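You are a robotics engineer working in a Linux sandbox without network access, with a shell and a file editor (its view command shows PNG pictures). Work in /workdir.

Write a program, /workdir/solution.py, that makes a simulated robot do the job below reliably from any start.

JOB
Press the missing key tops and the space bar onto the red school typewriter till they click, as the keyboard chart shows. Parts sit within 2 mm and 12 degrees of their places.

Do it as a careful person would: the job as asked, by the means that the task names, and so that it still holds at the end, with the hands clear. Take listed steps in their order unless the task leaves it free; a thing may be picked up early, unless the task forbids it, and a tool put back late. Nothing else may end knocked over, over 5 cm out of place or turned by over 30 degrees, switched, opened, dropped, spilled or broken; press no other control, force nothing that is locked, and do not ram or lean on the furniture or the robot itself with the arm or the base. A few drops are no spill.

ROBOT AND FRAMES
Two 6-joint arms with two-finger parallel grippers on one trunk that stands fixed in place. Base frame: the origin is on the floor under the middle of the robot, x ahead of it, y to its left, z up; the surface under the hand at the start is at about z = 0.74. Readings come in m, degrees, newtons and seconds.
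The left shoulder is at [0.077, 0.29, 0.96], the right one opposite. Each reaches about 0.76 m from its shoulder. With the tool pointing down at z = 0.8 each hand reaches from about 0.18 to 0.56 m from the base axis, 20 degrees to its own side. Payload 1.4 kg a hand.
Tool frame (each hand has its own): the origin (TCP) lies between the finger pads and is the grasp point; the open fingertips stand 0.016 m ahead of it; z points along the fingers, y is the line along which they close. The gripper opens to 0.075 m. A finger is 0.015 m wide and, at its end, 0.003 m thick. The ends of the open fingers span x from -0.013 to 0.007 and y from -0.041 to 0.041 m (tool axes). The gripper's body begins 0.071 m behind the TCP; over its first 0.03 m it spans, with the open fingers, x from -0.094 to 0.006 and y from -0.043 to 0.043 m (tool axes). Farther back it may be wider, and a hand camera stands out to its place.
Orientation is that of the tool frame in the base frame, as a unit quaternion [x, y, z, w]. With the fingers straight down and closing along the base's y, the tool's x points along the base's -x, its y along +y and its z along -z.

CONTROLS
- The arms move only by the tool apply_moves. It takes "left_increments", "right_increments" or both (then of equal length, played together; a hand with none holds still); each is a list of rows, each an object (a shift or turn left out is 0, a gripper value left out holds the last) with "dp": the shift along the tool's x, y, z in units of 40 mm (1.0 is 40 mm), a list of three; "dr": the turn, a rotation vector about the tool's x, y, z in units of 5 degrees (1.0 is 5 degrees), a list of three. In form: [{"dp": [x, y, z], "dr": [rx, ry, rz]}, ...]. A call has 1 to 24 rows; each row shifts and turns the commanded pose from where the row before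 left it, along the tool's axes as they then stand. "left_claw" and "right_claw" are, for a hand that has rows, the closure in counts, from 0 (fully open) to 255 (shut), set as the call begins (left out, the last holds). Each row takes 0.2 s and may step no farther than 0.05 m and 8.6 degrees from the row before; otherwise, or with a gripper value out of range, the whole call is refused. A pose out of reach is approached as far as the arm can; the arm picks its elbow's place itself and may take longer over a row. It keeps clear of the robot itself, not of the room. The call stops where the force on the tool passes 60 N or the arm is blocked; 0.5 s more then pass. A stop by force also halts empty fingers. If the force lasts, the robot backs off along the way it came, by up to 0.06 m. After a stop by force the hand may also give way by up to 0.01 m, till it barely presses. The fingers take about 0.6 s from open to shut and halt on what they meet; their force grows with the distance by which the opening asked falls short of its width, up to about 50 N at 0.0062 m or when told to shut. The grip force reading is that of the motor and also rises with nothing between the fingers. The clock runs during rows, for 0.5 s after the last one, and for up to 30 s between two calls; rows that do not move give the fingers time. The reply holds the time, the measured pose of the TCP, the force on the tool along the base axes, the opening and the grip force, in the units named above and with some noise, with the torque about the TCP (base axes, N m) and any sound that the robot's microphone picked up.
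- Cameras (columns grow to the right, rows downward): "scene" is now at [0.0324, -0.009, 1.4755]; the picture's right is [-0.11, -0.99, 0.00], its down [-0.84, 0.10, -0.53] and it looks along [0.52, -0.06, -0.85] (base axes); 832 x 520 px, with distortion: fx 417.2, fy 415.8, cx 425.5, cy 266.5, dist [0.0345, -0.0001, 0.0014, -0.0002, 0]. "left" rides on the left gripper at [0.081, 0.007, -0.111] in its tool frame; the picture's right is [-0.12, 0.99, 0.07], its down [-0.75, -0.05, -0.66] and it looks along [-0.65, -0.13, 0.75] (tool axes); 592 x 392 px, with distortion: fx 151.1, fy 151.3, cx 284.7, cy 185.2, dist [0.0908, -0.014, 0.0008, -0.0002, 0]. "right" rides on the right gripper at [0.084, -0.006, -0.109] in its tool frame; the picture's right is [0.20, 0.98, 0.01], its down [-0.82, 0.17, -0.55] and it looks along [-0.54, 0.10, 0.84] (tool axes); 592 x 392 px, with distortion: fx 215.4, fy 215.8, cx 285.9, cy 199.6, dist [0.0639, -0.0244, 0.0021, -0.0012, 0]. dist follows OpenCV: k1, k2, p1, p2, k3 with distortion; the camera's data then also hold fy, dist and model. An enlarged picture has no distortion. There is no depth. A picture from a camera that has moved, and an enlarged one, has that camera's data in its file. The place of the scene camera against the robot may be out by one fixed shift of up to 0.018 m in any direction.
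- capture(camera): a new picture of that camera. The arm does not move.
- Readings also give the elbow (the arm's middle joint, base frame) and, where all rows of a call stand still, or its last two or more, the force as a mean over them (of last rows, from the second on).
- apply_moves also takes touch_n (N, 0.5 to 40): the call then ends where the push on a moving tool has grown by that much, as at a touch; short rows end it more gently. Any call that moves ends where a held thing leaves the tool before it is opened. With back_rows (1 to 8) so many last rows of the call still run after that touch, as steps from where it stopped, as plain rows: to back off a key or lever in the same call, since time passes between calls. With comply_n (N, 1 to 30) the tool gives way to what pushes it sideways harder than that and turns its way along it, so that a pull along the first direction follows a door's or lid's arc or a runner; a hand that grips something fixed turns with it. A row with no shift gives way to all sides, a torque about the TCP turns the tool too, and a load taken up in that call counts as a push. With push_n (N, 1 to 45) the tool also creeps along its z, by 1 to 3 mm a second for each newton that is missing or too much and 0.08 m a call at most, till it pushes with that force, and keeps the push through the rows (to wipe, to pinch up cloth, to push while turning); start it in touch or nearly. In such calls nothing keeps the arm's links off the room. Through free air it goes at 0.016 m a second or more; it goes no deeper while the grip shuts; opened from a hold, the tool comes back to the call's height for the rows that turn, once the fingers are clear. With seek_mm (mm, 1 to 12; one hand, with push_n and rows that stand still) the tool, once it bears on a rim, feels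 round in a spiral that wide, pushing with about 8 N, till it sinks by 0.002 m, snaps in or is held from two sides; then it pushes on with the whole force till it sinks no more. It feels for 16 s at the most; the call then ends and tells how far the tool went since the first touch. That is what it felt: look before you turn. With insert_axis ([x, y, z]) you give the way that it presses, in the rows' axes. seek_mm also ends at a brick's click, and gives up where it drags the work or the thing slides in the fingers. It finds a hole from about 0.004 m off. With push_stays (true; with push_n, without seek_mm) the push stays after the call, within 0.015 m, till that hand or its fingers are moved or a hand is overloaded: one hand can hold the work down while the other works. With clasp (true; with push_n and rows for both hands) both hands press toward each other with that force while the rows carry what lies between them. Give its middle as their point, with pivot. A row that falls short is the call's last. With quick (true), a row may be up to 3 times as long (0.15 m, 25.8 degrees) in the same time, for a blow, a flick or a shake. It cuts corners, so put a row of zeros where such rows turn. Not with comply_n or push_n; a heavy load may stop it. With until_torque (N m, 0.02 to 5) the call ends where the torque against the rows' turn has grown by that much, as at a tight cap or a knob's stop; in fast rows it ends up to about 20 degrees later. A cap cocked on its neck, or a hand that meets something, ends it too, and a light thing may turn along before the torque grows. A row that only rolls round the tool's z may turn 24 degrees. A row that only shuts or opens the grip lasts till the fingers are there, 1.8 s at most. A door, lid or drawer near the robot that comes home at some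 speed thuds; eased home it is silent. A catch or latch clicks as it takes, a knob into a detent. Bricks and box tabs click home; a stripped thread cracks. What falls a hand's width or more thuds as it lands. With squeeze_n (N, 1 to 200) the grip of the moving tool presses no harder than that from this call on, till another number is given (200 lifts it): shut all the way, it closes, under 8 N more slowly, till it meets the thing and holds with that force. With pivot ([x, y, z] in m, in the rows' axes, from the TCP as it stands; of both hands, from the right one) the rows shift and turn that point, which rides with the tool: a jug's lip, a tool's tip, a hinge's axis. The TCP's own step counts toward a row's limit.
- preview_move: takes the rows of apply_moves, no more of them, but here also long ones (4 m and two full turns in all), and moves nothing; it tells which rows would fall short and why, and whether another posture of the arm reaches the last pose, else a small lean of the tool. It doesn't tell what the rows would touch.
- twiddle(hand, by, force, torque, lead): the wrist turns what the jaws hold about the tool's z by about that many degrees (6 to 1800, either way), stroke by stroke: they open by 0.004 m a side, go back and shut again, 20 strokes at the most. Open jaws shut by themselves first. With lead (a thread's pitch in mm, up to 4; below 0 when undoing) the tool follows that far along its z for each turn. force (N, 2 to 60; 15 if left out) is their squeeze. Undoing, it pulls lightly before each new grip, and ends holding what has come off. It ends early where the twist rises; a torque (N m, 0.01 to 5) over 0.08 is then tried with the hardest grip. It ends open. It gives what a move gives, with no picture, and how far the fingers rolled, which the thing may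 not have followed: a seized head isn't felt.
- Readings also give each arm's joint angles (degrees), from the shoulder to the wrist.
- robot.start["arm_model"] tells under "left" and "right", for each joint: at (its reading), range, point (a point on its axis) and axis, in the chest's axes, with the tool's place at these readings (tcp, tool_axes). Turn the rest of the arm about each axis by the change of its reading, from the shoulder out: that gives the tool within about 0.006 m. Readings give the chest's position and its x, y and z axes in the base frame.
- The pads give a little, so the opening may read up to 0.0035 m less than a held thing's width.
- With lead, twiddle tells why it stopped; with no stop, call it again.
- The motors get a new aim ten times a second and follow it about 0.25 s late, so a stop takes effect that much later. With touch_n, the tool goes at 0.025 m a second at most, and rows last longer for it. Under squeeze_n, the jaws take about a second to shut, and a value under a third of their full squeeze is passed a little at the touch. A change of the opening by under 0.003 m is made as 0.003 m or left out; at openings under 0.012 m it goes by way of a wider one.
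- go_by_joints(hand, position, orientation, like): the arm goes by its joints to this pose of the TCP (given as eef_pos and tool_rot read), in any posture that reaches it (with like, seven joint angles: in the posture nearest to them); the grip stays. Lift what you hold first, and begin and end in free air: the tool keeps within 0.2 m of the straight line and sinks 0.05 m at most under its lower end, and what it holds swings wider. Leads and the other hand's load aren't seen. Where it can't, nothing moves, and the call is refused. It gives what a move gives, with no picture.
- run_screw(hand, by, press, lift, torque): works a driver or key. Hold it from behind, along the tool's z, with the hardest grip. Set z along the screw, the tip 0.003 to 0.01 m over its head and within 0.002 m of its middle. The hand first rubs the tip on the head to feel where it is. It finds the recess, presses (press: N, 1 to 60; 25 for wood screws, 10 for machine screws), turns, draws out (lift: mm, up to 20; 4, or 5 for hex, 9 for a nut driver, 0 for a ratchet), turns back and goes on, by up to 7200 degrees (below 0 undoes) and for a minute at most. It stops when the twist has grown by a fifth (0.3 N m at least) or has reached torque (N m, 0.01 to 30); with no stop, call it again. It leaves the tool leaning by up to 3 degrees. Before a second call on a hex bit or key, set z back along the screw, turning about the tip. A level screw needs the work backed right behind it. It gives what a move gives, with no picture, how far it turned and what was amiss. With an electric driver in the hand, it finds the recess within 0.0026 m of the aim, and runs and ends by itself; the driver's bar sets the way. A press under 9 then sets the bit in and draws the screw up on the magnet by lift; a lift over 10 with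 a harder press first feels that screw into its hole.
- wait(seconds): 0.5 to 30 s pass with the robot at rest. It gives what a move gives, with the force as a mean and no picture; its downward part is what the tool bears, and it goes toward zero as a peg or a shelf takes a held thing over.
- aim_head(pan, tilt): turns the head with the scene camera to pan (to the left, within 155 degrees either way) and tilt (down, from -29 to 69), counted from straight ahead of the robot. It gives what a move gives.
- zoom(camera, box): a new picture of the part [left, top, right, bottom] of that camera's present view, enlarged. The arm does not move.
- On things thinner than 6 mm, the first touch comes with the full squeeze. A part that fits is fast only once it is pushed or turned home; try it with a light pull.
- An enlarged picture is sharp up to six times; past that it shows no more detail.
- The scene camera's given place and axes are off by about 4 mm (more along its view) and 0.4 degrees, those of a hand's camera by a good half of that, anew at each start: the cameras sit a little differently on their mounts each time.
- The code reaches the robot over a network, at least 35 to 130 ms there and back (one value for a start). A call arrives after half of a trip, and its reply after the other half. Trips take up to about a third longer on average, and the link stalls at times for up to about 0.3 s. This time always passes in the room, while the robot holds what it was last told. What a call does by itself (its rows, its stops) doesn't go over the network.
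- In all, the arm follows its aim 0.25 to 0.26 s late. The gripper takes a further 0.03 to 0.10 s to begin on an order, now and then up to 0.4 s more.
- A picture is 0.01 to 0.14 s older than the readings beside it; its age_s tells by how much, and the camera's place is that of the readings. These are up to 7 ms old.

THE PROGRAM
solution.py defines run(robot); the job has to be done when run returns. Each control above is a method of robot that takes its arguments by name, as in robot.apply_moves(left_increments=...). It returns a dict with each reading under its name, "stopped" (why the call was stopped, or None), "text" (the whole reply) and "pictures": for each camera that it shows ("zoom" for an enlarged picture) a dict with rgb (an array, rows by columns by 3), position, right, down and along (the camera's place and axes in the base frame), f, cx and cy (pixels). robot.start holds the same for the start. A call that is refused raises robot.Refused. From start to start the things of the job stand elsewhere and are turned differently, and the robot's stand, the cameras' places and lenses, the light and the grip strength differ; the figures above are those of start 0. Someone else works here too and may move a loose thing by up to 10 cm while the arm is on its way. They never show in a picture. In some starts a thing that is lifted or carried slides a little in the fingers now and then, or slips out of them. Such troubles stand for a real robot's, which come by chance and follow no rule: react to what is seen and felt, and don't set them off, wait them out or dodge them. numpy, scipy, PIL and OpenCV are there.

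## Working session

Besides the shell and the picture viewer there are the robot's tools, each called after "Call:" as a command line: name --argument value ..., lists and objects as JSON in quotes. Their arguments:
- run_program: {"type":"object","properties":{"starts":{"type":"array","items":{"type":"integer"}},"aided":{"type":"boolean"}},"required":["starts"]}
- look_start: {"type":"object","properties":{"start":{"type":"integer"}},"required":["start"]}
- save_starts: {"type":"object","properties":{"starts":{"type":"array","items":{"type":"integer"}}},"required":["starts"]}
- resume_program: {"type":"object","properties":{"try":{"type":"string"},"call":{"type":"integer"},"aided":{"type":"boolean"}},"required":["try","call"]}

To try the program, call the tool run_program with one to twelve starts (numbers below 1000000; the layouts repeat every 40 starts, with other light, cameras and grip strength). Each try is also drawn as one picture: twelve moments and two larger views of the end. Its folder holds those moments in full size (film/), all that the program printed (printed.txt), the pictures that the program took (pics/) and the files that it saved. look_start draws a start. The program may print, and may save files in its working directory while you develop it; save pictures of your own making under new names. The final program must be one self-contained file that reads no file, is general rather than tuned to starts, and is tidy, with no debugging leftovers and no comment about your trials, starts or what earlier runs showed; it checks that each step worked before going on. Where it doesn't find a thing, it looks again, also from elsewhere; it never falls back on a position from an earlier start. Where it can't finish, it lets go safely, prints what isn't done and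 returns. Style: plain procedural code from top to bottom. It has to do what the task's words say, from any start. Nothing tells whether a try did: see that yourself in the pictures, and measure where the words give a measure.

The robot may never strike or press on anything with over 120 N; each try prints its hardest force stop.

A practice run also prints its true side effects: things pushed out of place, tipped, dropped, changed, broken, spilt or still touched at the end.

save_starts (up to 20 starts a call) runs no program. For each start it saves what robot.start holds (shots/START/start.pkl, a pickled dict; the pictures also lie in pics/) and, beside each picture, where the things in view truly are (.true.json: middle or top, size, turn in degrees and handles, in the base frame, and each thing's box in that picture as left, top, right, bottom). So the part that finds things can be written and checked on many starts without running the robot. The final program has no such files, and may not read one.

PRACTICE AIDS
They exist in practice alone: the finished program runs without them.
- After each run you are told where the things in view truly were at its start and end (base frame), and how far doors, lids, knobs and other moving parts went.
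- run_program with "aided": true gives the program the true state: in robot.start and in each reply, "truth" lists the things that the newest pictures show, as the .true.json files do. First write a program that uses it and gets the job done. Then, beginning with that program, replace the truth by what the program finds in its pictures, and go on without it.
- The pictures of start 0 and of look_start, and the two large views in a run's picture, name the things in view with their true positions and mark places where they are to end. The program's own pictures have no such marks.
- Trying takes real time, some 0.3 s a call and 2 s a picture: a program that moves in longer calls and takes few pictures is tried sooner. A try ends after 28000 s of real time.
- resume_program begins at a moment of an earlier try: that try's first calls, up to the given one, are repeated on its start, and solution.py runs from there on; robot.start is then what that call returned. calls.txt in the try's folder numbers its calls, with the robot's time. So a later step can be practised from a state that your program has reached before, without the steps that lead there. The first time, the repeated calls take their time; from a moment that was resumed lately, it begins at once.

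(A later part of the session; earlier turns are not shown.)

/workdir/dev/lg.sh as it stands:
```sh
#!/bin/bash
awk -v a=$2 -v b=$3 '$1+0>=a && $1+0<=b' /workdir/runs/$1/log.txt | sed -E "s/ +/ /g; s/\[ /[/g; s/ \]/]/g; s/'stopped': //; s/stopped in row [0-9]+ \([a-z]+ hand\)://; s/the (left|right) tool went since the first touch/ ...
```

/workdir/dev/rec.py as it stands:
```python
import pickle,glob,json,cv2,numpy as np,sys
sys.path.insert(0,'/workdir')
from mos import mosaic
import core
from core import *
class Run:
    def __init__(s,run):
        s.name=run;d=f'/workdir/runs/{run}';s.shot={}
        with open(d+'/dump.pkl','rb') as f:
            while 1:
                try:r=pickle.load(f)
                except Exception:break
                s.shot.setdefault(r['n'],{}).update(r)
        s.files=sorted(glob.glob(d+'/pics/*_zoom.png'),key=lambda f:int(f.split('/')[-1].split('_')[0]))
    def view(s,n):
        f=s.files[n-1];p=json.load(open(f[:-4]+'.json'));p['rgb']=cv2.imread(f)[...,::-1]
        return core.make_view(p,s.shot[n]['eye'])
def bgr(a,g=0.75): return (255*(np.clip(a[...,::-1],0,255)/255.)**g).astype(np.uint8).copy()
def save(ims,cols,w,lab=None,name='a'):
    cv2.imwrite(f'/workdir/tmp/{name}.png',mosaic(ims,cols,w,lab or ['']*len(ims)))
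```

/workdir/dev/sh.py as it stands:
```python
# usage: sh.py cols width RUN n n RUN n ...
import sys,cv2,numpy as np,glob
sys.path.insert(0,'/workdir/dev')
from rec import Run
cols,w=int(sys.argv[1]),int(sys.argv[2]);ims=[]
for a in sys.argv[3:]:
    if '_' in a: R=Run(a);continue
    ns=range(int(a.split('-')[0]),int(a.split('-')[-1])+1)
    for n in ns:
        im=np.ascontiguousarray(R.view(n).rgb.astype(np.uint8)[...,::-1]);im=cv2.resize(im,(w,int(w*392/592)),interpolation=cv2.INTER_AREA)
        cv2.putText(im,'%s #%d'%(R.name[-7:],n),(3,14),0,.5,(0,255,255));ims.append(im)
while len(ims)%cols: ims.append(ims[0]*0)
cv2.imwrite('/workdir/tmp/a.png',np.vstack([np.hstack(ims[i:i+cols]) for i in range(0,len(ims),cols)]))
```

```bash
cd /workdir; python3 dev/sm.py 048_start205 048_start242; grep -n "FETCH\|seek\|SETBACK\|pinched\|limit\|blocked" runs/048_start205/log.txt | sed -E "s/ +/ /g" | cut -c1-190 | head -70
```

```text
== 048_start205 0.9538 drags 0 sp' SH M M N B V V C C X Z SH L K J H G G F D D S A A | -x1 8x17
  130.8 FETCH M [ 395.9  #70-95 0.57 0.54 1.11 
  316.5 FETCH V [400.  1 #154-185 0.58 0.63 1.13 
  420.5 FETCH C [ 421.8  #217-241 0.55 0.54 1.13 
  681.0 FETCH K [452.6 - #342-356 0.56 0.5 it fell and could not be picked up
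  712.0 FETCH K [462.95  #365-378 0.59 0.56 it fell and could not be picked up
  746.7 FETCH K [469.57  #387-401 0.58 0.56 it slipped from the fingers
  779.4 FETCH K [459.5 - #410-424 0.59 0.57 it slipped from the fingers
== 048_start242 0.9736 drags 0 sp' SH M M N B V V C C X' Z SH L K J H G G F D D S A A | 20x6 30x1 8x10
  51.3 PART space bar r q90 l10 #27-30  practice stuck
  132.1 FETCH M [ 432.6  #69-109 0.58 0.54 1.12 1.13 
  356.4 FETCH V [413.2 1 #165-211 0.52 0.58 1.12 1.11 
  504.2 FETCH C [ 465.1  #241-265 0.56 0.55 1.14 
  578.9 PART X r q0 l28 #281-283  the hand could not be brought to its place i0.96/-0.04
  789.3 FETCH K [493.2 - #370-370 0.02 it fell and was not found
  797.5 FETCH K [493.2 - #379-379 0.02 it fell and was not found
85: 128.7 SETBACK practice drop
86: 130.8 FETCH M [ 395.9 -217.2 837.7]
88: 137.3 seek #71 0.57 [-103.25 -23.96 -14.97] [ 397.06 -218.49 756.35]
90: 145.5 seek #80 0.54 [-104.25 -20.96 -19.97] [ 399.93 -215.93 751.08]
91: 154.8 pinched #85 13.7 [ 0.51 -0.42 0.46] [-0.5, -0.7, 0.9]
177: 314.3 SETBACK practice drop
178: 316.5 FETCH V [400. 182. 827.3]
180: 323.8 seek #161 0.58 [ 94.19 -25.64 -21.64] [410.34 183.59 750.3 ] ([0.406, 0.186, 0.749], -88.0, 0)
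182: 331.6 seek #170 0.63 [ 94.19 -24.64 -19.14] [407.19 183.38 752.44] ([0.406, 0.186, 0.749], -88.0, 0)
183: 339.6 pinched #175 13.7 [ 0.18 0.01 -1.52] [1.0, -0.3, 0.4]
219: 418.3 SETBACK practice drop
220: 420.5 FETCH C [ 421.8 -241.3 835.2]
221: 426.9 seek #217 0.55 [-76.28 0.09 -4.85] [ 422.75 -243.02 766.63] ([0.424, -0.241, 0.759], -86.0, 0)
222: 434.7 seek #226 0.54 [-76.28 2.09 -8.35] [ 423.57 -241.57 762.53] ([0.424, -0.241, 0.759], -86.0, 0)
223: 443.5 pinched #231 14.9 [-0.42 0.44 -0.18] [0.2, 0.2, 0.5]
360: 681.0 SETBACK practice drop
361: 681.0 FETCH K [452.6 -47.7 885.5]
362: 688.5 seek #342 0.56 [ 21.06 -84.66 37.42] [464.61 -51.7 791.74] ([0.465, -0.04, 0.779], -90.0, 5)
364: 697.5 seek #351 0.5 [ 21.06 -85.16 37.42] [462.25 -50.82 790.56] ([0.465, -0.04, 0.779], -90.0, 5)
367: 708.2 pinched #356 5.7 [-1.54 3.87 1.56] [-1.7, 1.8, 3.4]
368: 709.8 SETBACK it fell and could not be picked up
369: 712.0 FETCH K [462.95 -51.26 790.33]
370: 719.3 seek #365 0.59 [ 21.51 -79.66 36.88] [469.65 -53.03 790.71] ([0.47, -0.041, 0.779], -113.0, 2)
372: 727.9 seek #374 0.56 [ 21.51 -79.16 35.38] [468.72 -52.49 789.48] ([0.47, -0.041, 0.779], -113.0, 2)
373: 735.5 blocked at 4 [-7.7, 0.8, 13.5]
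374: 742.0 pinched #378 5.7 [5.18 3.79 9.35] [-3.9, -0.6, 8.6]
375: 744.5 SETBACK it fell and could not be picked up
376: 746.7 FETCH K [469.57 -53. 789.43]
377: 756.5 seek #387 0.58 [ 21.65 -79.24 35.55] [471.81 -54.9 791.45] ([0.472, -0.042, 0.779], -112.0, 5)
379: 765.4 seek #396 0.56 [ 21.65 -78.74 34.55] [470.27 -53.81 787.92] ([0.472, -0.042, 0.779], -112.0, 5)
380: 773.1 blocked at 0 [-10.0, 1.7, 16.5]
381: 775.1 pinched #401 16.3 [1.61 1.4 5.43] [-8.7, 2.1, 16.4]
383: 777.2 SETBACK it slipped from the fingers
384: 779.4 FETCH K [459.5 -44.3 824.6]
385: 786.9 seek #410 0.59 [ 21.87 -79.11 36.41] [469.49 -48.9 790.7 ] ([0.469, -0.037, 0.779], -113.0, 4)
387: 795.7 seek #419 0.57 [ 20.87 -80.11 36.41] [466.58 -47.1 790.22] ([0.469, -0.037, 0.779], -113.0, 4)
388: 803.8 blocked at 0 [-5.8, 0.3, 12.0]
389: 806.0 pinched #424 16.3 [2.81 3.72 5.07] [-5.7, 0.4, 10.6]
391: 807.8 SETBACK it slipped from the fingers
392: 809.9 FETCH K [450.8 -37.1 817.1]
393: 817.5 seek #433 0.59 [ 21.81 -78.68 36.18] [469.55 -49.12 790.46] ([0.469, -0.037, 0.779], -113.0, 4)
395: 826.2 seek #442 0.57 [ 21.31 -79.68 36.18] [466.92 -47.57 789.56] ([0.469, -0.037, 0.779], -113.0, 4)
396: 833.2 blocked at 4 [-5.9, 2.4, 15.3]
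397: 839.7 pinched #446 6.3 [ 2.82 11.78 14.86] [-5.9, 4.6, 16.2]
399: 842.0 SETBACK it fell and could not be picked up
400: 844.2 FETCH K [467.68 -48.05 789.49]
401: 851.9 seek #455 0.59 [ 21.65 -79.06 35.75] [479.9 -54.99 792.07] ([0.48, -0.043, 0.779], -112.0, 5)
403: 861.4 seek #464 0.57 [ 21.65 -78.56 34.75] [478.05 -53.81 788.54] ([0.48, -0.043, 0.779], -112.0, 5)
404: 869.2 blocked at 0 [-8.1, 2.0, 15.4]
405: 871.6 pinched #469 12.2 [4.62 8.8 5.88] [-4.1, 1.3, 11.9]
407: 873.2 SETBACK it slipped from the fingers
408: 875.4 FETCH K [464.5 -52.8 810.3]
409: 883.6 seek #478 0.58 [ 22.94 -77.43 35.64] [488.42 -58.04 792.62] ([0.486, -0.044, 0.779], -111.0, 1)
411: 892.9 seek #487 0.56 [ 21.44 -79.43 35.64] [484.1 -54.99 789.31] ([0.486, -0.044, 0.779], -111.0, 1)
412: 900.8 blocked at 0 [-8.0, 4.8, 13.0]
413: 903.0 pinched #492 16.6 [2.52 3.15 5.11] [-5.2, 2.7, 12.9]
415: 904.8 SETBACK it slipped from the fingers
416: 907.0 FETCH K [468.4 -46.9 817. ]
417: 914.9 seek #501 0.59 [ 21.74 -79.19 36.08] [489.83 -58.28 792.53] ([0.489, -0.045, 0.779], -110.0, 3)
419: 924.3 seek #510 0.56 [ 21.74 -78.69 35.08] [487.48 -56.66 788.9 ] ([0.489, -0.045, 0.779], -110.0, 3)
420: 931.0 blocked at 4 [-6.4, -0.3, 12.7]
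421: 933.3 pinched #514 12.3 [0.69 3.47 5.93] [-0.8, 0.8, 2.2]
423: 934.8 SETBACK it slipped from the fingers
424: 937.0 FETCH K [473.7 -55.5 821.8]
425: 945.1 seek #523 0.58 [ 21.58 -79.11 36.35] [489.48 -57.32 792.84] ([0.489, -0.045, 0.779], -110.0, 2)
427: 953.9 seek #532 0.56 [ 21.58 -79.11 35.35] [487.38 -55.83 789.25] ([0.489, -0.045, 0.779], -110.0, 2)
428: 961.6 blocked at 0 [-6.0, 0.1, 11.1]
429: 963.6 pinched #537 16.6 [1.92 2.74 6.07] [-6.4, 0.4, 11.8]
431: 965.3 SETBACK it slipped from the fingers
432: 967.4 FETCH K [473.1 -46.4 818.9]
```

```bash
cd /workdir; python3 dev/sh.py 3 520 048_start205 351 355 356 374 378 401; cp tmp/a.png tmp/b.png; dev/lg.sh 048_start242 775 900 170 | head -40; ls runs/048_start242 | head -20
```

```text
 775.5 align 9 [-0.95 1.42 1.84] [0.27 -0.03 -0.01] #358 (3, 4, 47, 49, 0.08) [0.7, -0.1, -1.2] m1 a0
 777.0 align 0 [-0.85 0.36 -0.44] [0.01 0.07 0.04] #359 (3, 4, 49, 49, 0.08) [0.5, -0.1, -0.0] m1 a0
 778.4 align 0 [-0.14 -0.1 0.1] [0.04 0.05 0.05] #360 (3, 4, 49, 49, 0.08) [0.1, -0.2, -0.0] m1 a1
 780.7 gripped 14.3 13.92 6.4 [1.24 0.29 13.46] [0.07 -0.01 -0.03] #361 (3, 4, 47, 47, 0.08) [-0.1, 0.0, 0.2]
 787.1 ! {'heard': 'thud'}
 787.1 SETBACK practice drop
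 789.3 FETCH K [493.2 -34.5 860.3]
 797.5 seek #370 0.02 [-51.2 -123.78 12.71] [445.21 29.81 755.78] ([0.077, 0.053, 0.147], 112.0, 90)
 797.5 SETBACK it fell and was not found
 797.5 FETCH K [493.2 -34.5 860.3]
 805.4 seek #379 0.02 [37.1 -74.31 72.45] [515.16 -41.51 815.74] ([0.077, 0.053, 0.147], 112.0, 90)
 805.4 SETBACK it fell and was not found
 805.4 FETCH K [493.2 -34.5 860.3]
 813.2 seek #388 0.03 [144.5 -8.83 107.14] [611.15 -119.37 847.8] ([0.077, 0.053, 0.147], 112.0, 90)
 813.2 SETBACK it fell and was not found
 813.2 FETCH K [493.2 -34.5 860.3]
 818.3 LOST #390 (0, 0, 0, 0, inf) None
 820.4 LOST #393 (0, 0, 0, 0, inf) None
 822.5 LOST #396 (0, 0, 27, 27, 18.19) None
 822.5 seek #397 0.01 [-96.49 -81.6 49.45] [472.18 87.1 790.8] ([0.077, 0.053, 0.147], 112.0, 90)
 822.5 SETBACK it fell and was not found
 822.5 FETCH K [493.2 -34.5 860.3]
 826.5 LOST #399 (0, 0, 0, 0, inf) None
 828.6 LOST #402 (0, 0, 29, 29, 21.17) None
 830.7 seek #406 0.03 [42.93 -59.08 57.44] [531.55 -36.55 799.66] ([0.077, 0.053, 0.147], 112.0, 90)
 830.7 SETBACK it fell and was not found
 830.7 FETCH K [493.2 -34.5 860.3]
 838.5 seek #415 0.02 [-51.34 -59.11 57.96] [505.43 48.49 800.09] ([0.077, 0.053, 0.147], 112.0, 90)
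 838.5 SETBACK it fell and was not found
 838.5 FETCH K [493.2 -34.5 860.3]
 847.8 LOST #423 (0, 0, 50, 50, 3.45) None
 847.8 seek #424 0.02 [56.49 -131.78 25.36] [471.59 -72.35 767.6] ([0.077, 0.053, 0.147], 112.0, 90)
 847.8 SETBACK it fell and was not found
 847.8 FETCH K [493.2 -34.5 860.3]
 851.6 LOST #426 (0, 0, 0, 0, inf) None
 853.7 LOST #429 (0, 0, 13, 13, 21.28) None
 855.8 seek #433 0.04 [42.36 -60.04 58.68] [531. -35.01 799.46] ([0.077, 0.053, 0.147], 112.0, 90)
 855.8 SETBACK it fell and was not found
 855.8 FETCH K [493.2 -34.5 860.3]
 859.8 LOST #435 (0, 0, 60, 65, 0.37) None
calls.txt
dump.pkl
film
film.png
log.txt
pics
printed.txt
solution.py
```

View /workdir/tmp/b.png

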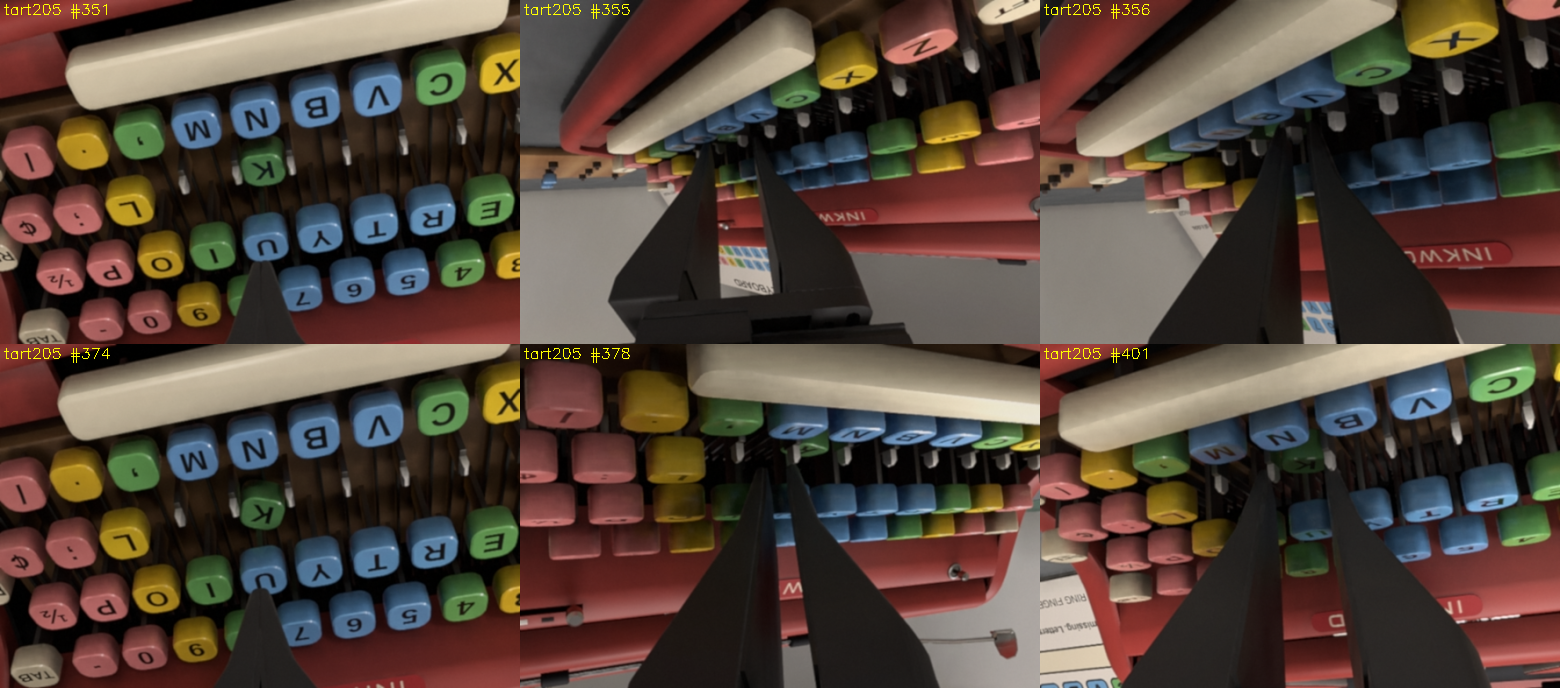

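```bash
cd /workdir; grep -n "RACK" runs/04[78]_*/log.txt | sed -E "s/ +/ /g" | cut -c1-170; echo; grep -A22 -m2 "RACK" runs/048_start217/log.txt | sed -E "s/ +/ /g" | cut -c1-190 | head -60
```

```text
runs/047_start137/log.txt:115: 141.3 RACK [-27.54 149.24 0. ] left [-47.63 41.69] 0 73.59
runs/047_start137/log.txt:707:1138.2 RACK [ 31.91 -138.43 -0. ] left [0. 0.] -35 52.5
runs/047_start177/log.txt:114: 153.4 RACK [-27.81 149.87 0. ] left [-47.63 41.69] 0 75.16
runs/047_start177/log.txt:755:1263.4 RACK [ 25.99 -135.42 -0. ] left [0. 0.] -35 52.5
runs/047_start208/log.txt:80: 127.8 RACK [-24.74 3.56 0. ] right [ 0. -41.69] 0 77.3
runs/047_start208/log.txt:642:1120.3 RACK [32.84 0.59 -0. ] right [ 0. 41.69] 0 76.24
runs/047_start97/log.txt:111: 150.7 RACK [-28.56 150.35 0. ] left [-47.63 41.69] 0 75.07
runs/047_start97/log.txt:766:1281.1 RACK [ 27.63 -145.93 -0. ] left [-47.63 0. ] 0 50.7
runs/048_start217/log.txt:126: 179.7 RACK [-28. 149.55 0. ] left [-47.63 41.69] 0 62.51
runs/048_start217/log.txt:150: 239.3 RACK [-32.03 143.45 0. ] left [-47.63 41.69] 0 73.24
runs/048_start217/log.txt:164: 267.6 RACK [-32.05 142.92 0. ] left [-47.63 41.69] 0 73.54
runs/048_start217/log.txt:180: 297.4 RACK [-30.72 144.59 0. ] left [-47.63 41.69] 0 71.89
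runs/048_start217/log.txt:193: 324.5 RACK [-30.09 144.45 0. ] left [-47.63 41.69] 0 71.16
runs/048_start217/log.txt:210: 353.8 RACK [-29.15 148.95 0. ] left [-47.63 41.69] 0 69.06
runs/048_start217/log.txt:249: 403.1 RACK [-14.61 173.29 0. ] left [-47.63 41.69] 0 59.87
runs/048_start217/log.txt:275: 421.8 RACK [-14.61 173.29 0. ] left [-47.63 41.69] 0 59.87
runs/048_start217/log.txt:301: 440.4 RACK [-14.61 173.29 0. ] left [-47.63 41.69] 0 59.87
runs/048_start217/log.txt:327: 459.0 RACK [-14.61 173.29 0. ] left [-47.63 41.69] 0 59.87
runs/048_start217/log.txt:353: 477.6 RACK [-14.61 173.29 0. ] left [-47.63 41.69] 0 59.87
runs/048_start217/log.txt:379: 496.3 RACK [-14.61 173.29 0. ] left [-47.63 41.69] 0 59.87
runs/048_start217/log.txt:405: 514.9 RACK [-14.61 173.29 0. ] left [-47.63 41.69] 0 59.87
runs/048_start217/log.txt:431: 533.5 RACK [-14.61 173.29 0. ] left [-47.63 41.69] 0 59.87
runs/048_start217/log.txt:457: 552.1 RACK [-14.61 173.29 0. ] left [-47.63 41.69] 0 59.87
runs/048_start217/log.txt:483: 570.6 RACK [-14.61 173.29 0. ] left [-47.63 41.69] 0 59.87
runs/048_start217/log.txt:509: 589.1 RACK [-14.61 173.29 0. ] left [-47.63 41.69] 0 59.87
runs/048_start217/log.txt:535: 607.7 RACK [-14.61 173.29 0. ] left [-47.63 41.69] 0 59.87
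runs/048_start217/log.txt:2639:1773.2 RACK [ 28.14 -19.75 -0. ] left [-47.63 41.69] -35 1.75
runs/048_start217/log.txt:2665:1792.2 RACK [ 28.14 -19.75 -0. ] left [-47.63 41.69] -35 1.75
runs/048_start217/log.txt:2691:1810.7 RACK [ 28.14 -19.75 -0. ] left [-47.63 41.69] -35 1.75
runs/048_start227/log.txt:149: 272.3 RACK [-24.99 0.77 0. ] right [ 0. -41.69] 0 77.18
runs/048_start227/log.txt:664:1147.7 RACK [34.57 1.8 -0. ] right [ 0. 41.69] 0 75.88
runs/048_start257/log.txt:118: 171.5 RACK [-28.45 150.26 0. ] left [-47.63 41.69] 0 60.8
runs/048_start257/log.txt:660:1076.5 RACK [ 25.71 -139.73 -0. ] left [-47.63 41.69] 0 48.93
runs/048_start257/log.txt:676:1113.7 RACK [ 19.88 -40.5 -0. ] left [-47.63 0. ] 0 38.17
runs/048_start97/log.txt:113: 154.4 RACK [-28.04 150.32 0. ] left [-47.63 41.69] 0 75.06
runs/048_start97/log.txt:724:1378.7 RACK [ 27.14 -147.25 -0. ] left [-47.63 0. ] 0 50.71
runs/048_start97/log.txt:740:1415.6 RACK [ 10.77 -30.33 -0. ] left [-47.63 41.69] 0 41.22

 179.7 RACK [-28. 149.55 0. ] left [-47.63 41.69] 0 62.51
 182.4 ! {'left hand out of reach, ': "row 10 (row 10: the arm would meet the robot's body; short by 0.04 m and 6.0 degrees)"}
 184.8 ! {'left hand out of reach, ': "row 2 (row 2: the arm would meet the robot's body; short by 0.041 m and 3.0 degrees)"}
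 187.1 ! {'left hand out of reach, ': "row 2 (row 2: the arm would meet the robot's body; short by 0.028 m and 4.0 degrees)"}
 189.9 ! {'left hand out of reach, ': "row 4 (row 4: the arm would meet the robot's body; short by 0.027 m and 4.0 degrees)"}
 196.8 ! {'right hand out of reach, ': "row 14 (row 14: the arm would meet the robot's body; short by 0.016 m and 2.0 degrees)"}
 200.0 ! {'right hand out of reach, ': "row 6 (row 6: the arm would meet the robot's body; short by 0.005 m and 1.0 degrees)", 'the right forearm leant on something, up to 5 N': ''}
 202.5 ! {'right hand out of reach, ': "row 3 (row 3: the arm would meet the robot's body; short by 0.029 m and 8.0 degrees)", 'the right forearm leant on something, up to 6 N': ''}
 205.3 ! {'right hand out of reach, ': "row 4 (row 4: the arm would meet the robot's body; short by 0.02 m and 2.0 degrees)"}
 220.9 at handle [-47.63 34.38 3.93] 40.0 [-0.43 0.25 -0.1 ] [0.3, -0.6, -0.4] #120 (11, 12, 51, 54, 0.05) [0.0, 0.2, -0.6]
 224.3 hold #122 7.5 [-0.3, 0.0, -0.2]
 225.5 haul 8 [0. 0. 0.] [ 0. 0. -0.] 7.5 [-0.1, 0.5, 0.2] 0.0
 226.4 haul 8 [-6.25 16.47 1.8 ] [ 2.85 1.14 -3.56] 7.7 [-6.6, -12.9, 22.3] -1.8
 227.4 haul 8 [-12.64 31.85 5.01] [ 6.1 2.15 -7.17] 7.8 [-7.9, -16.8, 33.8] -1.8
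 228.4 haul 8 [-19.83 46.22 10.57] [ 9.17 2.78 -10.94] 7.8 [-11.0, -21.6, 40.9] -2.8
 229.4 haul 8 [-27.4 60.02 18.2 ] [ 11.96 2.91 -14.14] 7.7 [-8.9, -25.9, 45.7] -3.6
 230.3 haul 8 [-33.61 69.85 24.61] [ 14.81 3.02 -16.62] 7.7 [-9.7, -28.8, 47.3] -1.2
 231.3 haul 8 [-40.63 79.33 31.11] [ 17.14 2.88 -18.93] 7.7 [-5.9, -32.2, 46.5] -1.4
 232.3 ! {'stopped': 'stopped in row 2 (left hand): the force on the tool passed its limit at 62 N (the readings are from after the stop); '}
 232.3 haul 8 [0. 0. 0.] [-0. 0. 0.] 7.8 [-6.3, -5.6, 14.9] -2.1
 233.0 eased 7.8 [-5.7, -5.7, 14.4] [0.0, 0.15, -0.01]
 239.3 overlook left #123 (3, 3, 38, 38, 0.62) [-15.6, -8.2, 4.6]
 239.3 slid [ 10.31 522.54 772.35] -52.56 #123 (3, 3, 38, 38, 0.62) [-15.6, -8.2, 4.6] ([0.283, 0.483, 0.808], 11.0)
--
 239.3 RACK [-32.03 143.45 0. ] left [-47.63 41.69] 0 73.24
 240.4 overlook left #124 (3, 3, 39, 39, 0.62) [-0.4, -1.9, -0.7]
 251.0 at handle [-47.63 34.38 3.93] 40.0 [ 1.13 0.82 -0.08] [-0.1, -0.6, 1.4] #131 (11, 13, 47, 53, 0.05) [0.3, 0.5, 0.0]
 254.2 hold #133 7.5 [-0.1, 0.0, 0.0]
 255.4 haul 8 [0. 0. 0.] [-0. 0. 0.] 7.5 [-0.2, 0.4, -0.1] 0.0
 256.3 haul 8 [-5.57 16.2 1. ] [ 2.95 0.7 -3.29] 7.7 [-4.1, -12.2, 19.3] -1.0
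 257.3 haul 8 [-11.82 30.94 3.2 ] [ 5.81 1.41 -6.82] 7.8 [-8.3, -16.3, 35.2] -0.9
 258.2 haul 8 [-19.06 46.1 8.89] [ 9.12 1.9 -10.69] 7.8 [-7.9, -23.8, 40.8] -3.2
 259.2 haul 8 [-26.33 59.06 15.14] [ 11.94 2.51 -13.77] 7.7 [-8.5, -25.3, 42.4] -2.2
 260.6 ! {'stopped': 'stopped in row 2 (left hand): the force on the tool passed its limit at 62 N (the readings are from after the stop); '}
 260.6 haul 8 [0. 0. 0.] [ 0. -0. 0.] 7.7 [-7.9, -6.8, 19.5] -1.5
 261.4 eased 7.7 [-6.9, -6.4, 19.4] [-0.03, 0.13, -0.03]
 267.6 overlook left #134 (3, 3, 39, 39, 0.6) [-15.4, -7.7, 5.5]
 267.6 slid [ 9.99 523. 773.05] -52.0 #134 (3, 3, 39, 39, 0.6) [-15.4, -7.7, 5.5] ([0.283, 0.483, 0.808], 11.0)
 267.6 RACK [-32.05 142.92 0. ] left [-47.63 41.69] 0 73.54
 268.6 overlook left #135 (3, 3, 39, 39, 0.62) [-0.5, -0.4, -0.9]
 279.1 at handle [-47.63 34.38 3.93] 40.0 [ 0.05 -0.42 0.19] [0.4, -0.9, 1.5] #142 (12, 12, 49, 52, 0.05) [0.4, 0.2, -0.3]
 282.3 hold #144 7.5 [-0.4, 0.2, 0.1]
 283.4 haul 8 [0. 0. 0.] [0. 0. 0.] 7.5 [-0.4, 0.8, 0.1] 0.0
 284.4 haul 8 [-4.96 15.76 0.9 ] [ 2.71 1.06 -2.91] 7.7 [-2.8, -10.0, 16.1] -0.9
 285.3 haul 8 [-10.94 30.26 3.37] [ 5.62 1.84 -6.58] 7.7 [-9.8, -17.2, 35.4] -1.3
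 286.4 haul 8 [-17.48 44.42 7.85] [ 8.47 2.3 -10.31] 7.7 [-9.6, -19.6, 39.8] -2.1
 287.3 haul 8 [-24.04 57.34 13.48] [ 11.24 2.61 -13.43] 7.7 [-8.9, -24.9, 42.6] -2.0
```

```bash
cd /workdir; for r in 048_start97 048_start257; do echo $r; grep -A22 "RACK" runs/$r/log.txt | grep -E "RACK|haul|handle|eased|slid|!" | sed -E "s/ +/ /g" | cut -c1-120 | head -42; done
```

```text
048_start97
 154.4 RACK [-28.04 150.32 0. ] left [-47.63 41.69] 0 75.06
 157.6 ! {'left hand out of reach, ': "row 12 (row 12: the arm would meet the robot's body; short by 0.025 m and 2.0 deg
 160.1 ! {'left hand out of reach, ': "row 2 (row 2: the arm would meet the robot's body; short by 0.017 m and 1.0 degre
 162.7 ! {'left hand out of reach, ': "row 3 (row 3: the arm would meet the robot's body; short by 0.031 m and 5.0 degre
 165.0 ! {'left hand out of reach, ': "row 1 (row 1: the arm would meet the robot's body; short by 0.007 m and 0.0 degre
 172.0 ! {'right hand out of reach, ': "row 14 (row 14: the arm would meet the robot's body; short by 0.017 m and 2.0 de
 175.5 ! {'right hand out of reach, ': "row 7 (row 7: the arm would meet the robot's body; short by 0.007 m and 1.0 degr
 178.4 ! {'right hand out of reach, ': "row 4 (row 4: the arm would meet the robot's body; short by 0.0 m and 4.0 degree
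 181.1 ! {'right hand out of reach, ': "row 3 (row 3: the arm would meet the robot's body; short by 0.013 m and 3.0 degr
 198.0 at handle [-47.63 37.32 4.61] 30.0 [ 0.11 -1.21 0.33] [-0.3, -1.5, 0.4] #107 (7, 7, 44, 46, 0.06) [0.4, 0.0, 0.1]
 202.8 haul 8 [0. 0. 0.] [-0. 0. -0.] 7.6 [-1.0, 1.1, 0.4] 0.0
 203.9 haul 8 [-4.03 16.97 1.1 ] [ 3.1 1.47 -2.45] 7.6 [-0.3, -7.2, 14.4] -1.1
 204.9 haul 8 [-9.07 32.45 4.06] [ 6.33 2.68 -6.12] 7.8 [-5.4, -10.8, 28.4] -1.7
 205.9 haul 8 [-14.38 46.96 9.5 ] [ 9.66 3.62 -9.32] 7.8 [-3.9, -17.5, 37.6] -2.9
 206.9 haul 5 [-4.19 10.28 3.45] [ 2.5 0.16 -3.02] 7.8 [0.6, 0.5, 0.1] 9.7
 208.1 haul 4 [1.6 3.15 1.15] [ 0.52 0.41 -0.62] 7.6 [1.2, -2.8, -0.8] 3.5
 209.2 haul 3 [ 1.58 5.12 -0.09] [ 0.41 0.89 -0.81] 7.6 [-0.4, -4.6, 5.7] 1.4
 210.2 haul 2 [-2.42 8.87 -0.88] [ 1.55 0.51 -1.7 ] 7.6 [-0.4, -6.4, 10.8] 1.2
 211.4 haul 1 [-7.01 12.55 -0.94] [ 3.2 -0.28 -3.03] 7.6 [1.1, -5.5, 10.6] 1.0
 212.6 haul 0 [-8.97 9. -1.14] [ 3.17 -1.19 -2.9 ] 7.6 [1.2, -7.0, 10.3] 1.9
 214.7 eased 7.6 [0.2, -5.3, 7.8] [0.12, 0.02, -0.03]
1378.7 RACK [ 27.14 -147.25 -0. ] left [-47.63 0. ] 0 50.71
1394.4 at handle [-47.63 -1.96 4.76] 20.0 [ 0.41 -0.17 0.32] [-0.4, -1.4, -0.9] #651 (7, 7, 54, 54, 0.07) [0.1, -0.3, 0.
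1399.3 haul 8 [0. 0. 0.] [ 0. -0. -0.] 7.6 [0.5, -0.1, 0.5] 0.0
1400.3 haul 7 [ 1. -3.17 -0.4 ] [-0.6 -0.24 0.33] 7.6 [-0.9, 3.1, -0.9] 0.4
1401.6 haul 6 [ 0.04 -2.3 0.28] [-0.52 0.01 0.58] 7.6 [-0.9, 0.4, 0.8] -0.4
1402.6 haul 5 [ 0.04 -0.09 0.26] [0.04 0.47 0.42] 7.6 [-1.1, 2.7, 0.3] 0.2
1403.6 haul 4 [ 1.05 -0.04 0.73] [0.43 0.74 0.28] 7.6 [-1.3, 2.2, 0.1] -0.5
1404.7 haul 3 [1.86 0.05 0.23] [0.08 0.74 0.36] 7.6 [-0.6, 1.9, -3.2] 0.3
1405.7 haul 2 [ 2.36 0.06 -0.16] [0.11 0.63 0.34] 7.6 [-1.3, 1.6, -4.3] 0.3
1406.7 haul 1 [ 2.36 0.11 -0.75] [0.25 0.56 0.31] 7.6 [-1.5, 1.1, -3.8] 0.5
1407.8 haul 0 [ 2.17 -0.52 -0.38] [0. 0.44 0.73] 7.6 [-0.1, 1.1, -4.0] -0.5
1409.4 eased 7.6 [-0.2, -0.7, -2.3] [0.08, 0.08, -0.01]
1415.6 slid [ 11.24 542.41 767.82] -49.78 #654 (0, 0, 51, 52, 0.95) [-16.1, 2.3, -4.5] ([0.314, 0.449, 0.808], 16.0)
1415.6 RACK [ 10.77 -30.33 -0. ] left [-47.63 41.69] 0 41.22
1428.2 at handle [-47.63 41.51 4.39] 10.0 [ 0.22 -0.4 -0.16] [-0.6, -0.2, 1.6] #662 (0, 0, 53, 53, 0.24) [0.5, -0.3, -0.
1432.9 haul 2 [0. 0. 0.] [0. 0. 0.] 7.6 [-0.4, -0.1, -0.1] 0.0
1433.9 haul 1 [ 0.71 -7.14 -0.1 ] [-1.05 -0.68 0.53] 7.6 [-0.2, 2.1, 0.4] 0.1
1435.1 haul 0 [ 0.66 -3.97 -1.04] [-0.61 -0.26 0.38] 7.6 [0.7, 2.0, -2.7] 1.5
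1436.8 eased 7.6 [1.2, -0.1, -0.6] [0.07, 0.0, 0.02]
1451.8 slid [ 36. 508.35 766.32] -51.77 #673 (0, 0, 54, 54, 0.64) [-12.6, 8.2, 1.5] ([0.314, 0.449, 0.808], 16.0)
048_start257
 171.5 RACK [-28.45 150.26 0. ] left [-47.63 41.69] 0 60.8
 174.1 ! {'left hand out of reach, ': "row 9 (row 9: the arm would meet the robot's body; short by 0.006 m and 1.0 degre
 176.6 ! {'left hand out of reach, ': "row 2 (row 2: the arm would meet the robot's body; short by 0.009 m and 2.0 degre
 191.9 at handle [-47.63 34.38 3.93] 40.0 [ 0.14 -0.42 0.02] [0.2, 0.7, 0.8] #108 (10, 10, 48, 49, 0.05) [0.4, 0.2, -0.1
 196.5 haul 8 [0. 0. 0.] [0. 0. 0.] 7.5 [-0.3, 0.5, 0.7] 0.0
 197.6 haul 8 [-5.17 17.04 1.6 ] [ 3.08 1.25 -3.59] 7.7 [-4.6, -13.0, 23.5] -1.6
 198.6 haul 7 [-7.01 9.38 2.08] [ 2.39 -0.55 -3.18] 7.7 [0.2, -1.9, 0.2] 1.0
 199.6 haul 6 [-5.83 6.96 1.81] [ 1.45 -0.54 -2.06] 7.7 [0.7, -4.7, 4.5] 1.1
 200.6 haul 5 [-5.3 6.94 1.34] [ 1.89 -0.79 -2.11] 7.5 [0.6, -2.8, 3.7] 1.0
 201.6 haul 4 [-6.5 6.74 0.65] [ 2.31 -0.98 -2.27] 7.5 [0.8, -3.9, 5.6] 1.4
 202.7 haul 3 [-9.73 10.5 0.42] [ 2.97 -1.18 -2.79] 7.5 [0.9, -8.4, 15.1] 1.1
 203.9 haul 2 [-14.42 15.79 0.51] [ 4.67 -1.48 -4.47] 7.7 [1.8, -8.1, 13.0] 1.3
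 205.1 haul 1 [-12.59 10.03 -0.48] [ 3.22 -2.08 -3.62] 7.7 [1.2, -5.0, 6.7] 3.5
 206.2 haul 0 [-13.4 10.01 -2.65] [ 3.52 -2.41 -3.53] 7.5 [1.3, -6.2, 10.1] 2.9
 208.2 eased 7.5 [-1.8, -7.2, 14.1] [0.0, 0.1, -0.05]
 214.5 slid [-12.41 677.95 778.61] -47.5 #111 (14, 15, 65, 65, 0.13) [-9.5, 4.1, 11.6] ([0.286, 0.499, 0.808], 10.0)
1076.5 RACK [ 25.71 -139.73 -0. ] left [-47.63 41.69] 0 48.93
1078.0 ! {'left hand out of reach, ': "row 3 (row 3: the arm would meet the robot's body; short by 0.004 m and 0.0 degre
1093.9 at handle [-47.63 34.38 3.93] 40.0 [-0.45 -0.29 0.57] [-0.1, -0.8, 0.4] #482 (5, 5, 56, 56, 0.06) [0.4, -0.4, -0.
1098.8 haul 8 [0. 0. 0.] [0. 0. 0.] 7.5 [-0.2, -0.1, 0.7] 0.0
1099.9 haul 7 [ 0.07 -3.84 0. ] [-0.39 -0.24 0.48] 7.7 [-1.8, 2.2, 0.3] 0.0
1101.0 haul 6 [ 0.86 -3.6 0.85] [-0.48 -0.08 0.79] 7.7 [-1.1, 2.5, 0.4] -0.6
1102.0 haul 5 [ 0.96 -1.58 1.9 ] [-0.46 0.25 0.46] 7.5 [-0.6, 3.1, 0.3] -0.8
1103.0 haul 4 [ 1.05 -0.42 1.12] [0.05 0.36 0.16] 7.5 [-1.0, 2.5, -2.5] 0.9
1104.0 haul 3 [ 0.46 -0.19 0.88] [0.11 0.41 0.03] 7.5 [0.1, 2.1, -2.0] 0.2
1105.0 haul 2 [0.51 0.29 1.19] [ 0.14 0.57 -0.09] 7.5 [-0.6, 2.3, -2.8] -0.4
1106.6 haul 1 [-0.39 -2.76 -1.15] [-0.21 -0.33 0.53] 0.6 [-0.2, 0.8, 1.0] 2.2
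1107.5 eased 0.6 [-0.9, -1.2, 1.1] [0.0, 0.01, -0.04]
1113.7 slid [ 1.94 554.05 773.65] -53.14 #485 (6, 6, 53, 53, 0.2) [-4.2, -14.8, 2.1] ([0.286, 0.499, 0.808], 10.0)
1113.7 RACK [ 19.88 -40.5 -0. ] left [-47.63 0. ] 0 38.17
1126.3 at handle [-47.63 -0.18 4.39] 10.0 [ 0.38 -0.13 0.63] [0.8, -2.0, 0.4] #493 (7, 7, 53, 53, 0.08) [-0.1, -1.0, -0.
1131.1 haul 3 [0. 0. 0.] [0. 0. 0.] 7.5 [0.5, 0.0, 0.6] 0.0
1132.2 haul 2 [ 1.86 -3.9 -0.4 ] [-0.73 -0.27 0.39] 7.7 [-1.0, 2.2, 0.0] 0.4
1133.2 haul 1 [ 1.36 -4.66 -0.21] [-0.89 -0.47 0.62] 7.5 [-0.6, 1.3, 0.0] 0.1
1134.2 haul 0 [ 2.36 -4.51 0.8 ] [-0.81 -0.43 0.35] 7.5 [-1.5, 0.7, 0.1] -0.7
1135.8 eased 7.5 [-0.6, -0.1, 3.7] [-0.05, -0.08, -0.01]
1149.6 slid [ 36.4 516.61 768.54] -50.25 #504 (0, 2, 60, 60, 0.34) [-8.2, 11.3, 1.8] ([0.286, 0.499, 0.808], 10.0)
```

```bash
cd /workdir; grep -E "STROKES|handle|limit at|SETBACK" runs/048_start219/log.txt | sed -E "s/ +/ /g; s/\[ /[/g; s/ \]/]/g; s/'left'/L/g; s/'right'/R/g; s/.*limit at ([0-9]+).*/  stop \1/; s/(at handle \[[^]]*\] [-0-9.]+).*/\1/" | cut -c1-170 | head -70
```

```text
 94.9 STROKES [681.37 0.83 734.4] 68.09 [(R, 10, -35), (L, 9, -37), (L, 9, -38), (L, 10, 10), (R, 8, -10), (L, 8, -32), (L, 8, -18)] 238.85 41.07
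 130.7 at handle [-153.58 87.5 104.9] 65.0
 156.8 STROKES [698.12 86.27 734.27] 47.34 [(R, 7, -28), (L, 10, -41), (L, 8, -1), (R, 8, -1), (L, 10, -42), (L, 10, -12), (L, 3, -12)] 233.41 53.74
 186.9 at handle [-153.58 87.5 104.9] 65.0
 210.5 STROKES [690.59 108.56 732.86] 37.64 [(L, 10, -40), (L, 9, -37), (L, 7, 7), (L, 9, -1), (R, 7, -15), (L, 7, -29), (L, 4, -12)] 234.91 68.03
 247.5 at handle [-153.58 87.5 104.9] 65.0
  stop 68
 271.5 STROKES [722.47 180.91 753.13] 11.45 [(L, 8, -33), (L, 9, -1), (R, 9, -1), (L, 10, -42), (R, 8, -18)] 212.27 80.87
 300.0 at handle [-153.58 87.5 104.9] 65.0
 327.5 STROKES [700.84 248.78 750.76] -18.41 [(L, 8, -1), (R, 9, -1), (L, 8, -33), (R, 10, -22), (L, 3, -13)] 175.71 93.78
 350.8 at handle [1.45 -139.5 29.25] 40.0
 371.9 SETBACK it could not be slid within reach
 371.9 STROKES [697.57 243.01 752.79] -19.83 [(L, 9, -1), (R, 6, -1), (L, 8, -32), (R, 10, -22), (L, 3, -11)] 216.85 107.22
 395.9 at handle [1.45 -139.5 29.25] 40.0
 417.2 STROKES [689.84 233.92 752.9] -21.41 [(L, 6, -21), (L, 9, 9), (R, 7, -8), (L, 8, -32), (L, 7, -15)] 173.29 120.11
 448.7 at handle [-153.8 87.5 104.14] 70.0
 475.3 STROKES [748.89 254.12 750.83] -42.18 [(L, 6, 12), (L, 7, -1), (R, 9, -11), (L, 8, -33), (L, 5, -15)] 174.38 133.28
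 499.5 at handle [1.45 -139.5 29.25] 40.0
 523.0 STROKES [729.84 215.99 752.25] -37.79 [(L, 9, 9), (R, 6, -7), (L, 8, -32), (R, 7, -8), (L, 3, -13)] 168.49 145.24
 545.5 at handle [1.45 -139.5 29.25] 40.0
 568.1 STROKES [706.06 183.47 752.27] -36.63 [(L, 8, 8), (R, 6, -7), (L, 9, -36), (R, 8, -18)] 180.61 157.39
 591.2 at handle [1.45 -139.5 29.25] 40.0
 613.0 SETBACK it could not be slid within reach
 613.0 STROKES [699.98 175.22 751.47] -36.13 [(L, 2, 0), (L, 9, -1), (R, 7, -8), (L, 8, -33), (L, 4, -12)] 183.35 171.87
 646.4 at handle [-153.58 87.5 104.9] 65.0
  stop 60
 662.4 SETBACK it could not be slid within reach
 662.4 STROKES [703.01 174.08 750.78] -35.08 [(L, 7, 7), (R, 8, -10), (L, 7, -28), (R, 7, -22)] 170.79 184.42
 686.2 at handle [1.45 -139.5 29.25] 40.0
 707.0 SETBACK it could not be slid within reach
 707.0 STROKES [701.56 170.89 751.61] -35.14 [(L, 6, 6), (R, 8, -10), (L, 9, -36), (R, 7, -15)] 224.65 199.21
 732.9 at handle [1.45 -139.5 29.25] 40.0
 755.3 SETBACK it could not be slid within reach
 755.3 STROKES [696.65 160.07 752.27] -34.44 [(L, 6, 6), (R, 7, -8), (L, 9, -36), (R, 9, -20)] 232.53 211.27
 778.3 at handle [1.45 -139.5 29.25] 40.0
 799.8 SETBACK it could not be slid within reach
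 799.8 STROKES [693.23 155.11 751.77] -34.0 [(L, 4, -14), (L, 9, 9), (R, 7, -15), (L, 5, -20), (L, 4, -15)] 260.44 228.3
 835.1 at handle [-153.8 87.5 104.14] 70.0
 858.5 STROKES [733. 165.38 751.37] -47.4 [(L, 4, 8), (L, 7, -1), (L, 7, -8), (L, 7, -29), (L, 4, -12)] 161.68 243.74
 884.7 at handle [1.45 -139.5 29.25] 40.0
 907.6 STROKES [708.12 125.62 752.12] -42.99 [(L, 7, 7), (R, 8, -10), (L, 8, -33), (L, 5, -11)] 134.71 256.09
 930.9 at handle [1.45 -139.5 29.25] 40.0
 952.7 STROKES [698.08 114.62 752.5] -42.4 [(L, 7, 7), (R, 5, -11), (L, 3, -7), (L, 7, -29), (L, 4, -5)] 151.6 269.45
 977.2 at handle [1.45 -139.5 29.25] 40.0
 998.7 SETBACK it could not be slid within reach
 998.7 STROKES [692.27 106.47 752.85] -41.56 [(L, 6, 6), (R, 8, -10), (L, 7, -29), (L, 5, -15)] 152.98 282.56
1022.9 at handle [1.45 -139.5 29.25] 40.0
1044.0 SETBACK it could not be slid within reach
1044.0 STROKES [690. 101.87 752.82] -41.06 [(L, 10, -1), (L, 6, -21), (R, 9, -28)] 190.87 296.2
1068.9 at handle [1.45 -139.5 29.25] 40.0
1093.4 STROKES [641.54 60.97 753.43] -42.23 [(L, 5, -4), (R, 8, -18), (L, 4, -17)] 112.17 306.9
1123.1 at handle [-153.58 87.5 104.9] 65.0
1147.4 STROKES [686.54 -5.12 754.22] -42.91 [(R, 10, -22), (L, 4, -12), (L, 3, -12)] 102.26 317.1
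1176.1 at handle [1.45 -139.5 29.25] 40.0
1206.3 STROKES [633.69 -20.71 738.54] -52.6 [(L, 3, -8), (R, 10, -22)] 95.34 326.9
1241.5 at handle [-153.58 87.5 104.9] 65.0
1262.9 STROKES [672.22 -24.33 752.94] -60.5 [(L, 7, -1), (L, 6, -22)] 92.3 335.01
1281.2 at handle [1.45 -139.5 29.25] 40.0
1414.5 SETBACK the hand could not be brought to its place
1416.8 SETBACK it is out of reach
1419.2 SETBACK it is out of reach
1421.7 SETBACK it is out of reach
1421.7 SETBACK it is out of reach
1421.7 SETBACK it is out of reach
1421.7 SETBACK it is out of reach
1421.7 SETBACK it is out of reach
1421.7 SETBACK it is out of reach
1421.7 SETBACK it is out of reach
1421.7 SETBACK it is out of reach
1421.7 SETBACK it is out of reach
```

```bash
cd /workdir; ls runs/048_start219/film | head -20; cat dev/tq.py
```

```text
00_0s.png
01_44s.png
02_113s.png
03_190s.png
04_315s.png
05_516s.png
06_817s.png
07_1020s.png
08_1256s.png
09_1544s.png
10_1898s.png
11_2241s.png
import sys,time,core
from tp import mkjob
from core import *
FINE=np.array([(x,y,0) for x in np.linspace(-124,140,60) for y in np.linspace(-144,141,60) if x in(-124,140) or y in(-144,141)])
def gap(job,P):
    g=[]
    for r in job.racks:
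        p=carried(inv(r.level@scaled(job.size))@P@scaled(job.size),FINE);x,y=p[...,0],p[...,1]
        dx=abs(x)-79;dy=np.maximum(-77-y,y-r.back)
        g.append(np.where((dx>0)&(dy>0),np.hypot(dx,dy),np.maximum(dx,dy)).min())
    return min(g)
for a in sys.argv[1:]:
    s,seed=map(int,(a+':0').split(':')[:2]);rng=np.random.default_rng(seed)
    job=mkjob(s);t=time.time();P=job.keyboard.level;out=[];a0=hardship(job,P);g0=gap(job,P)
    for done in range(16):
        st=plan_strokes(job)
        if not st: break
        h,g,_,gl=st[0]
        if seed and rng.random()<.3: gl=gl[:rng.integers(1,len(gl)+1)]
        G=gap(job,P@gl);P=P@gl[-1]
        if seed: P=P@shift(*rng.normal(0,5,2))@turn(z=rng.normal(0,2))
        job.keyboard.level=P
        out.append('%s%s%d/%d:%d'%(h[0],'LFR'[int(round(g[0,3]/150))+1],len(gl),len(st),G))
    print(a,round(a0),'gap',round(g0),*out,'=> (%d,%d,%d)'%(*P[:2,3],yaw_of(P)+90),round(hardship(job,P)),'%.0fs'%(time.time()-t),flush=True)
```

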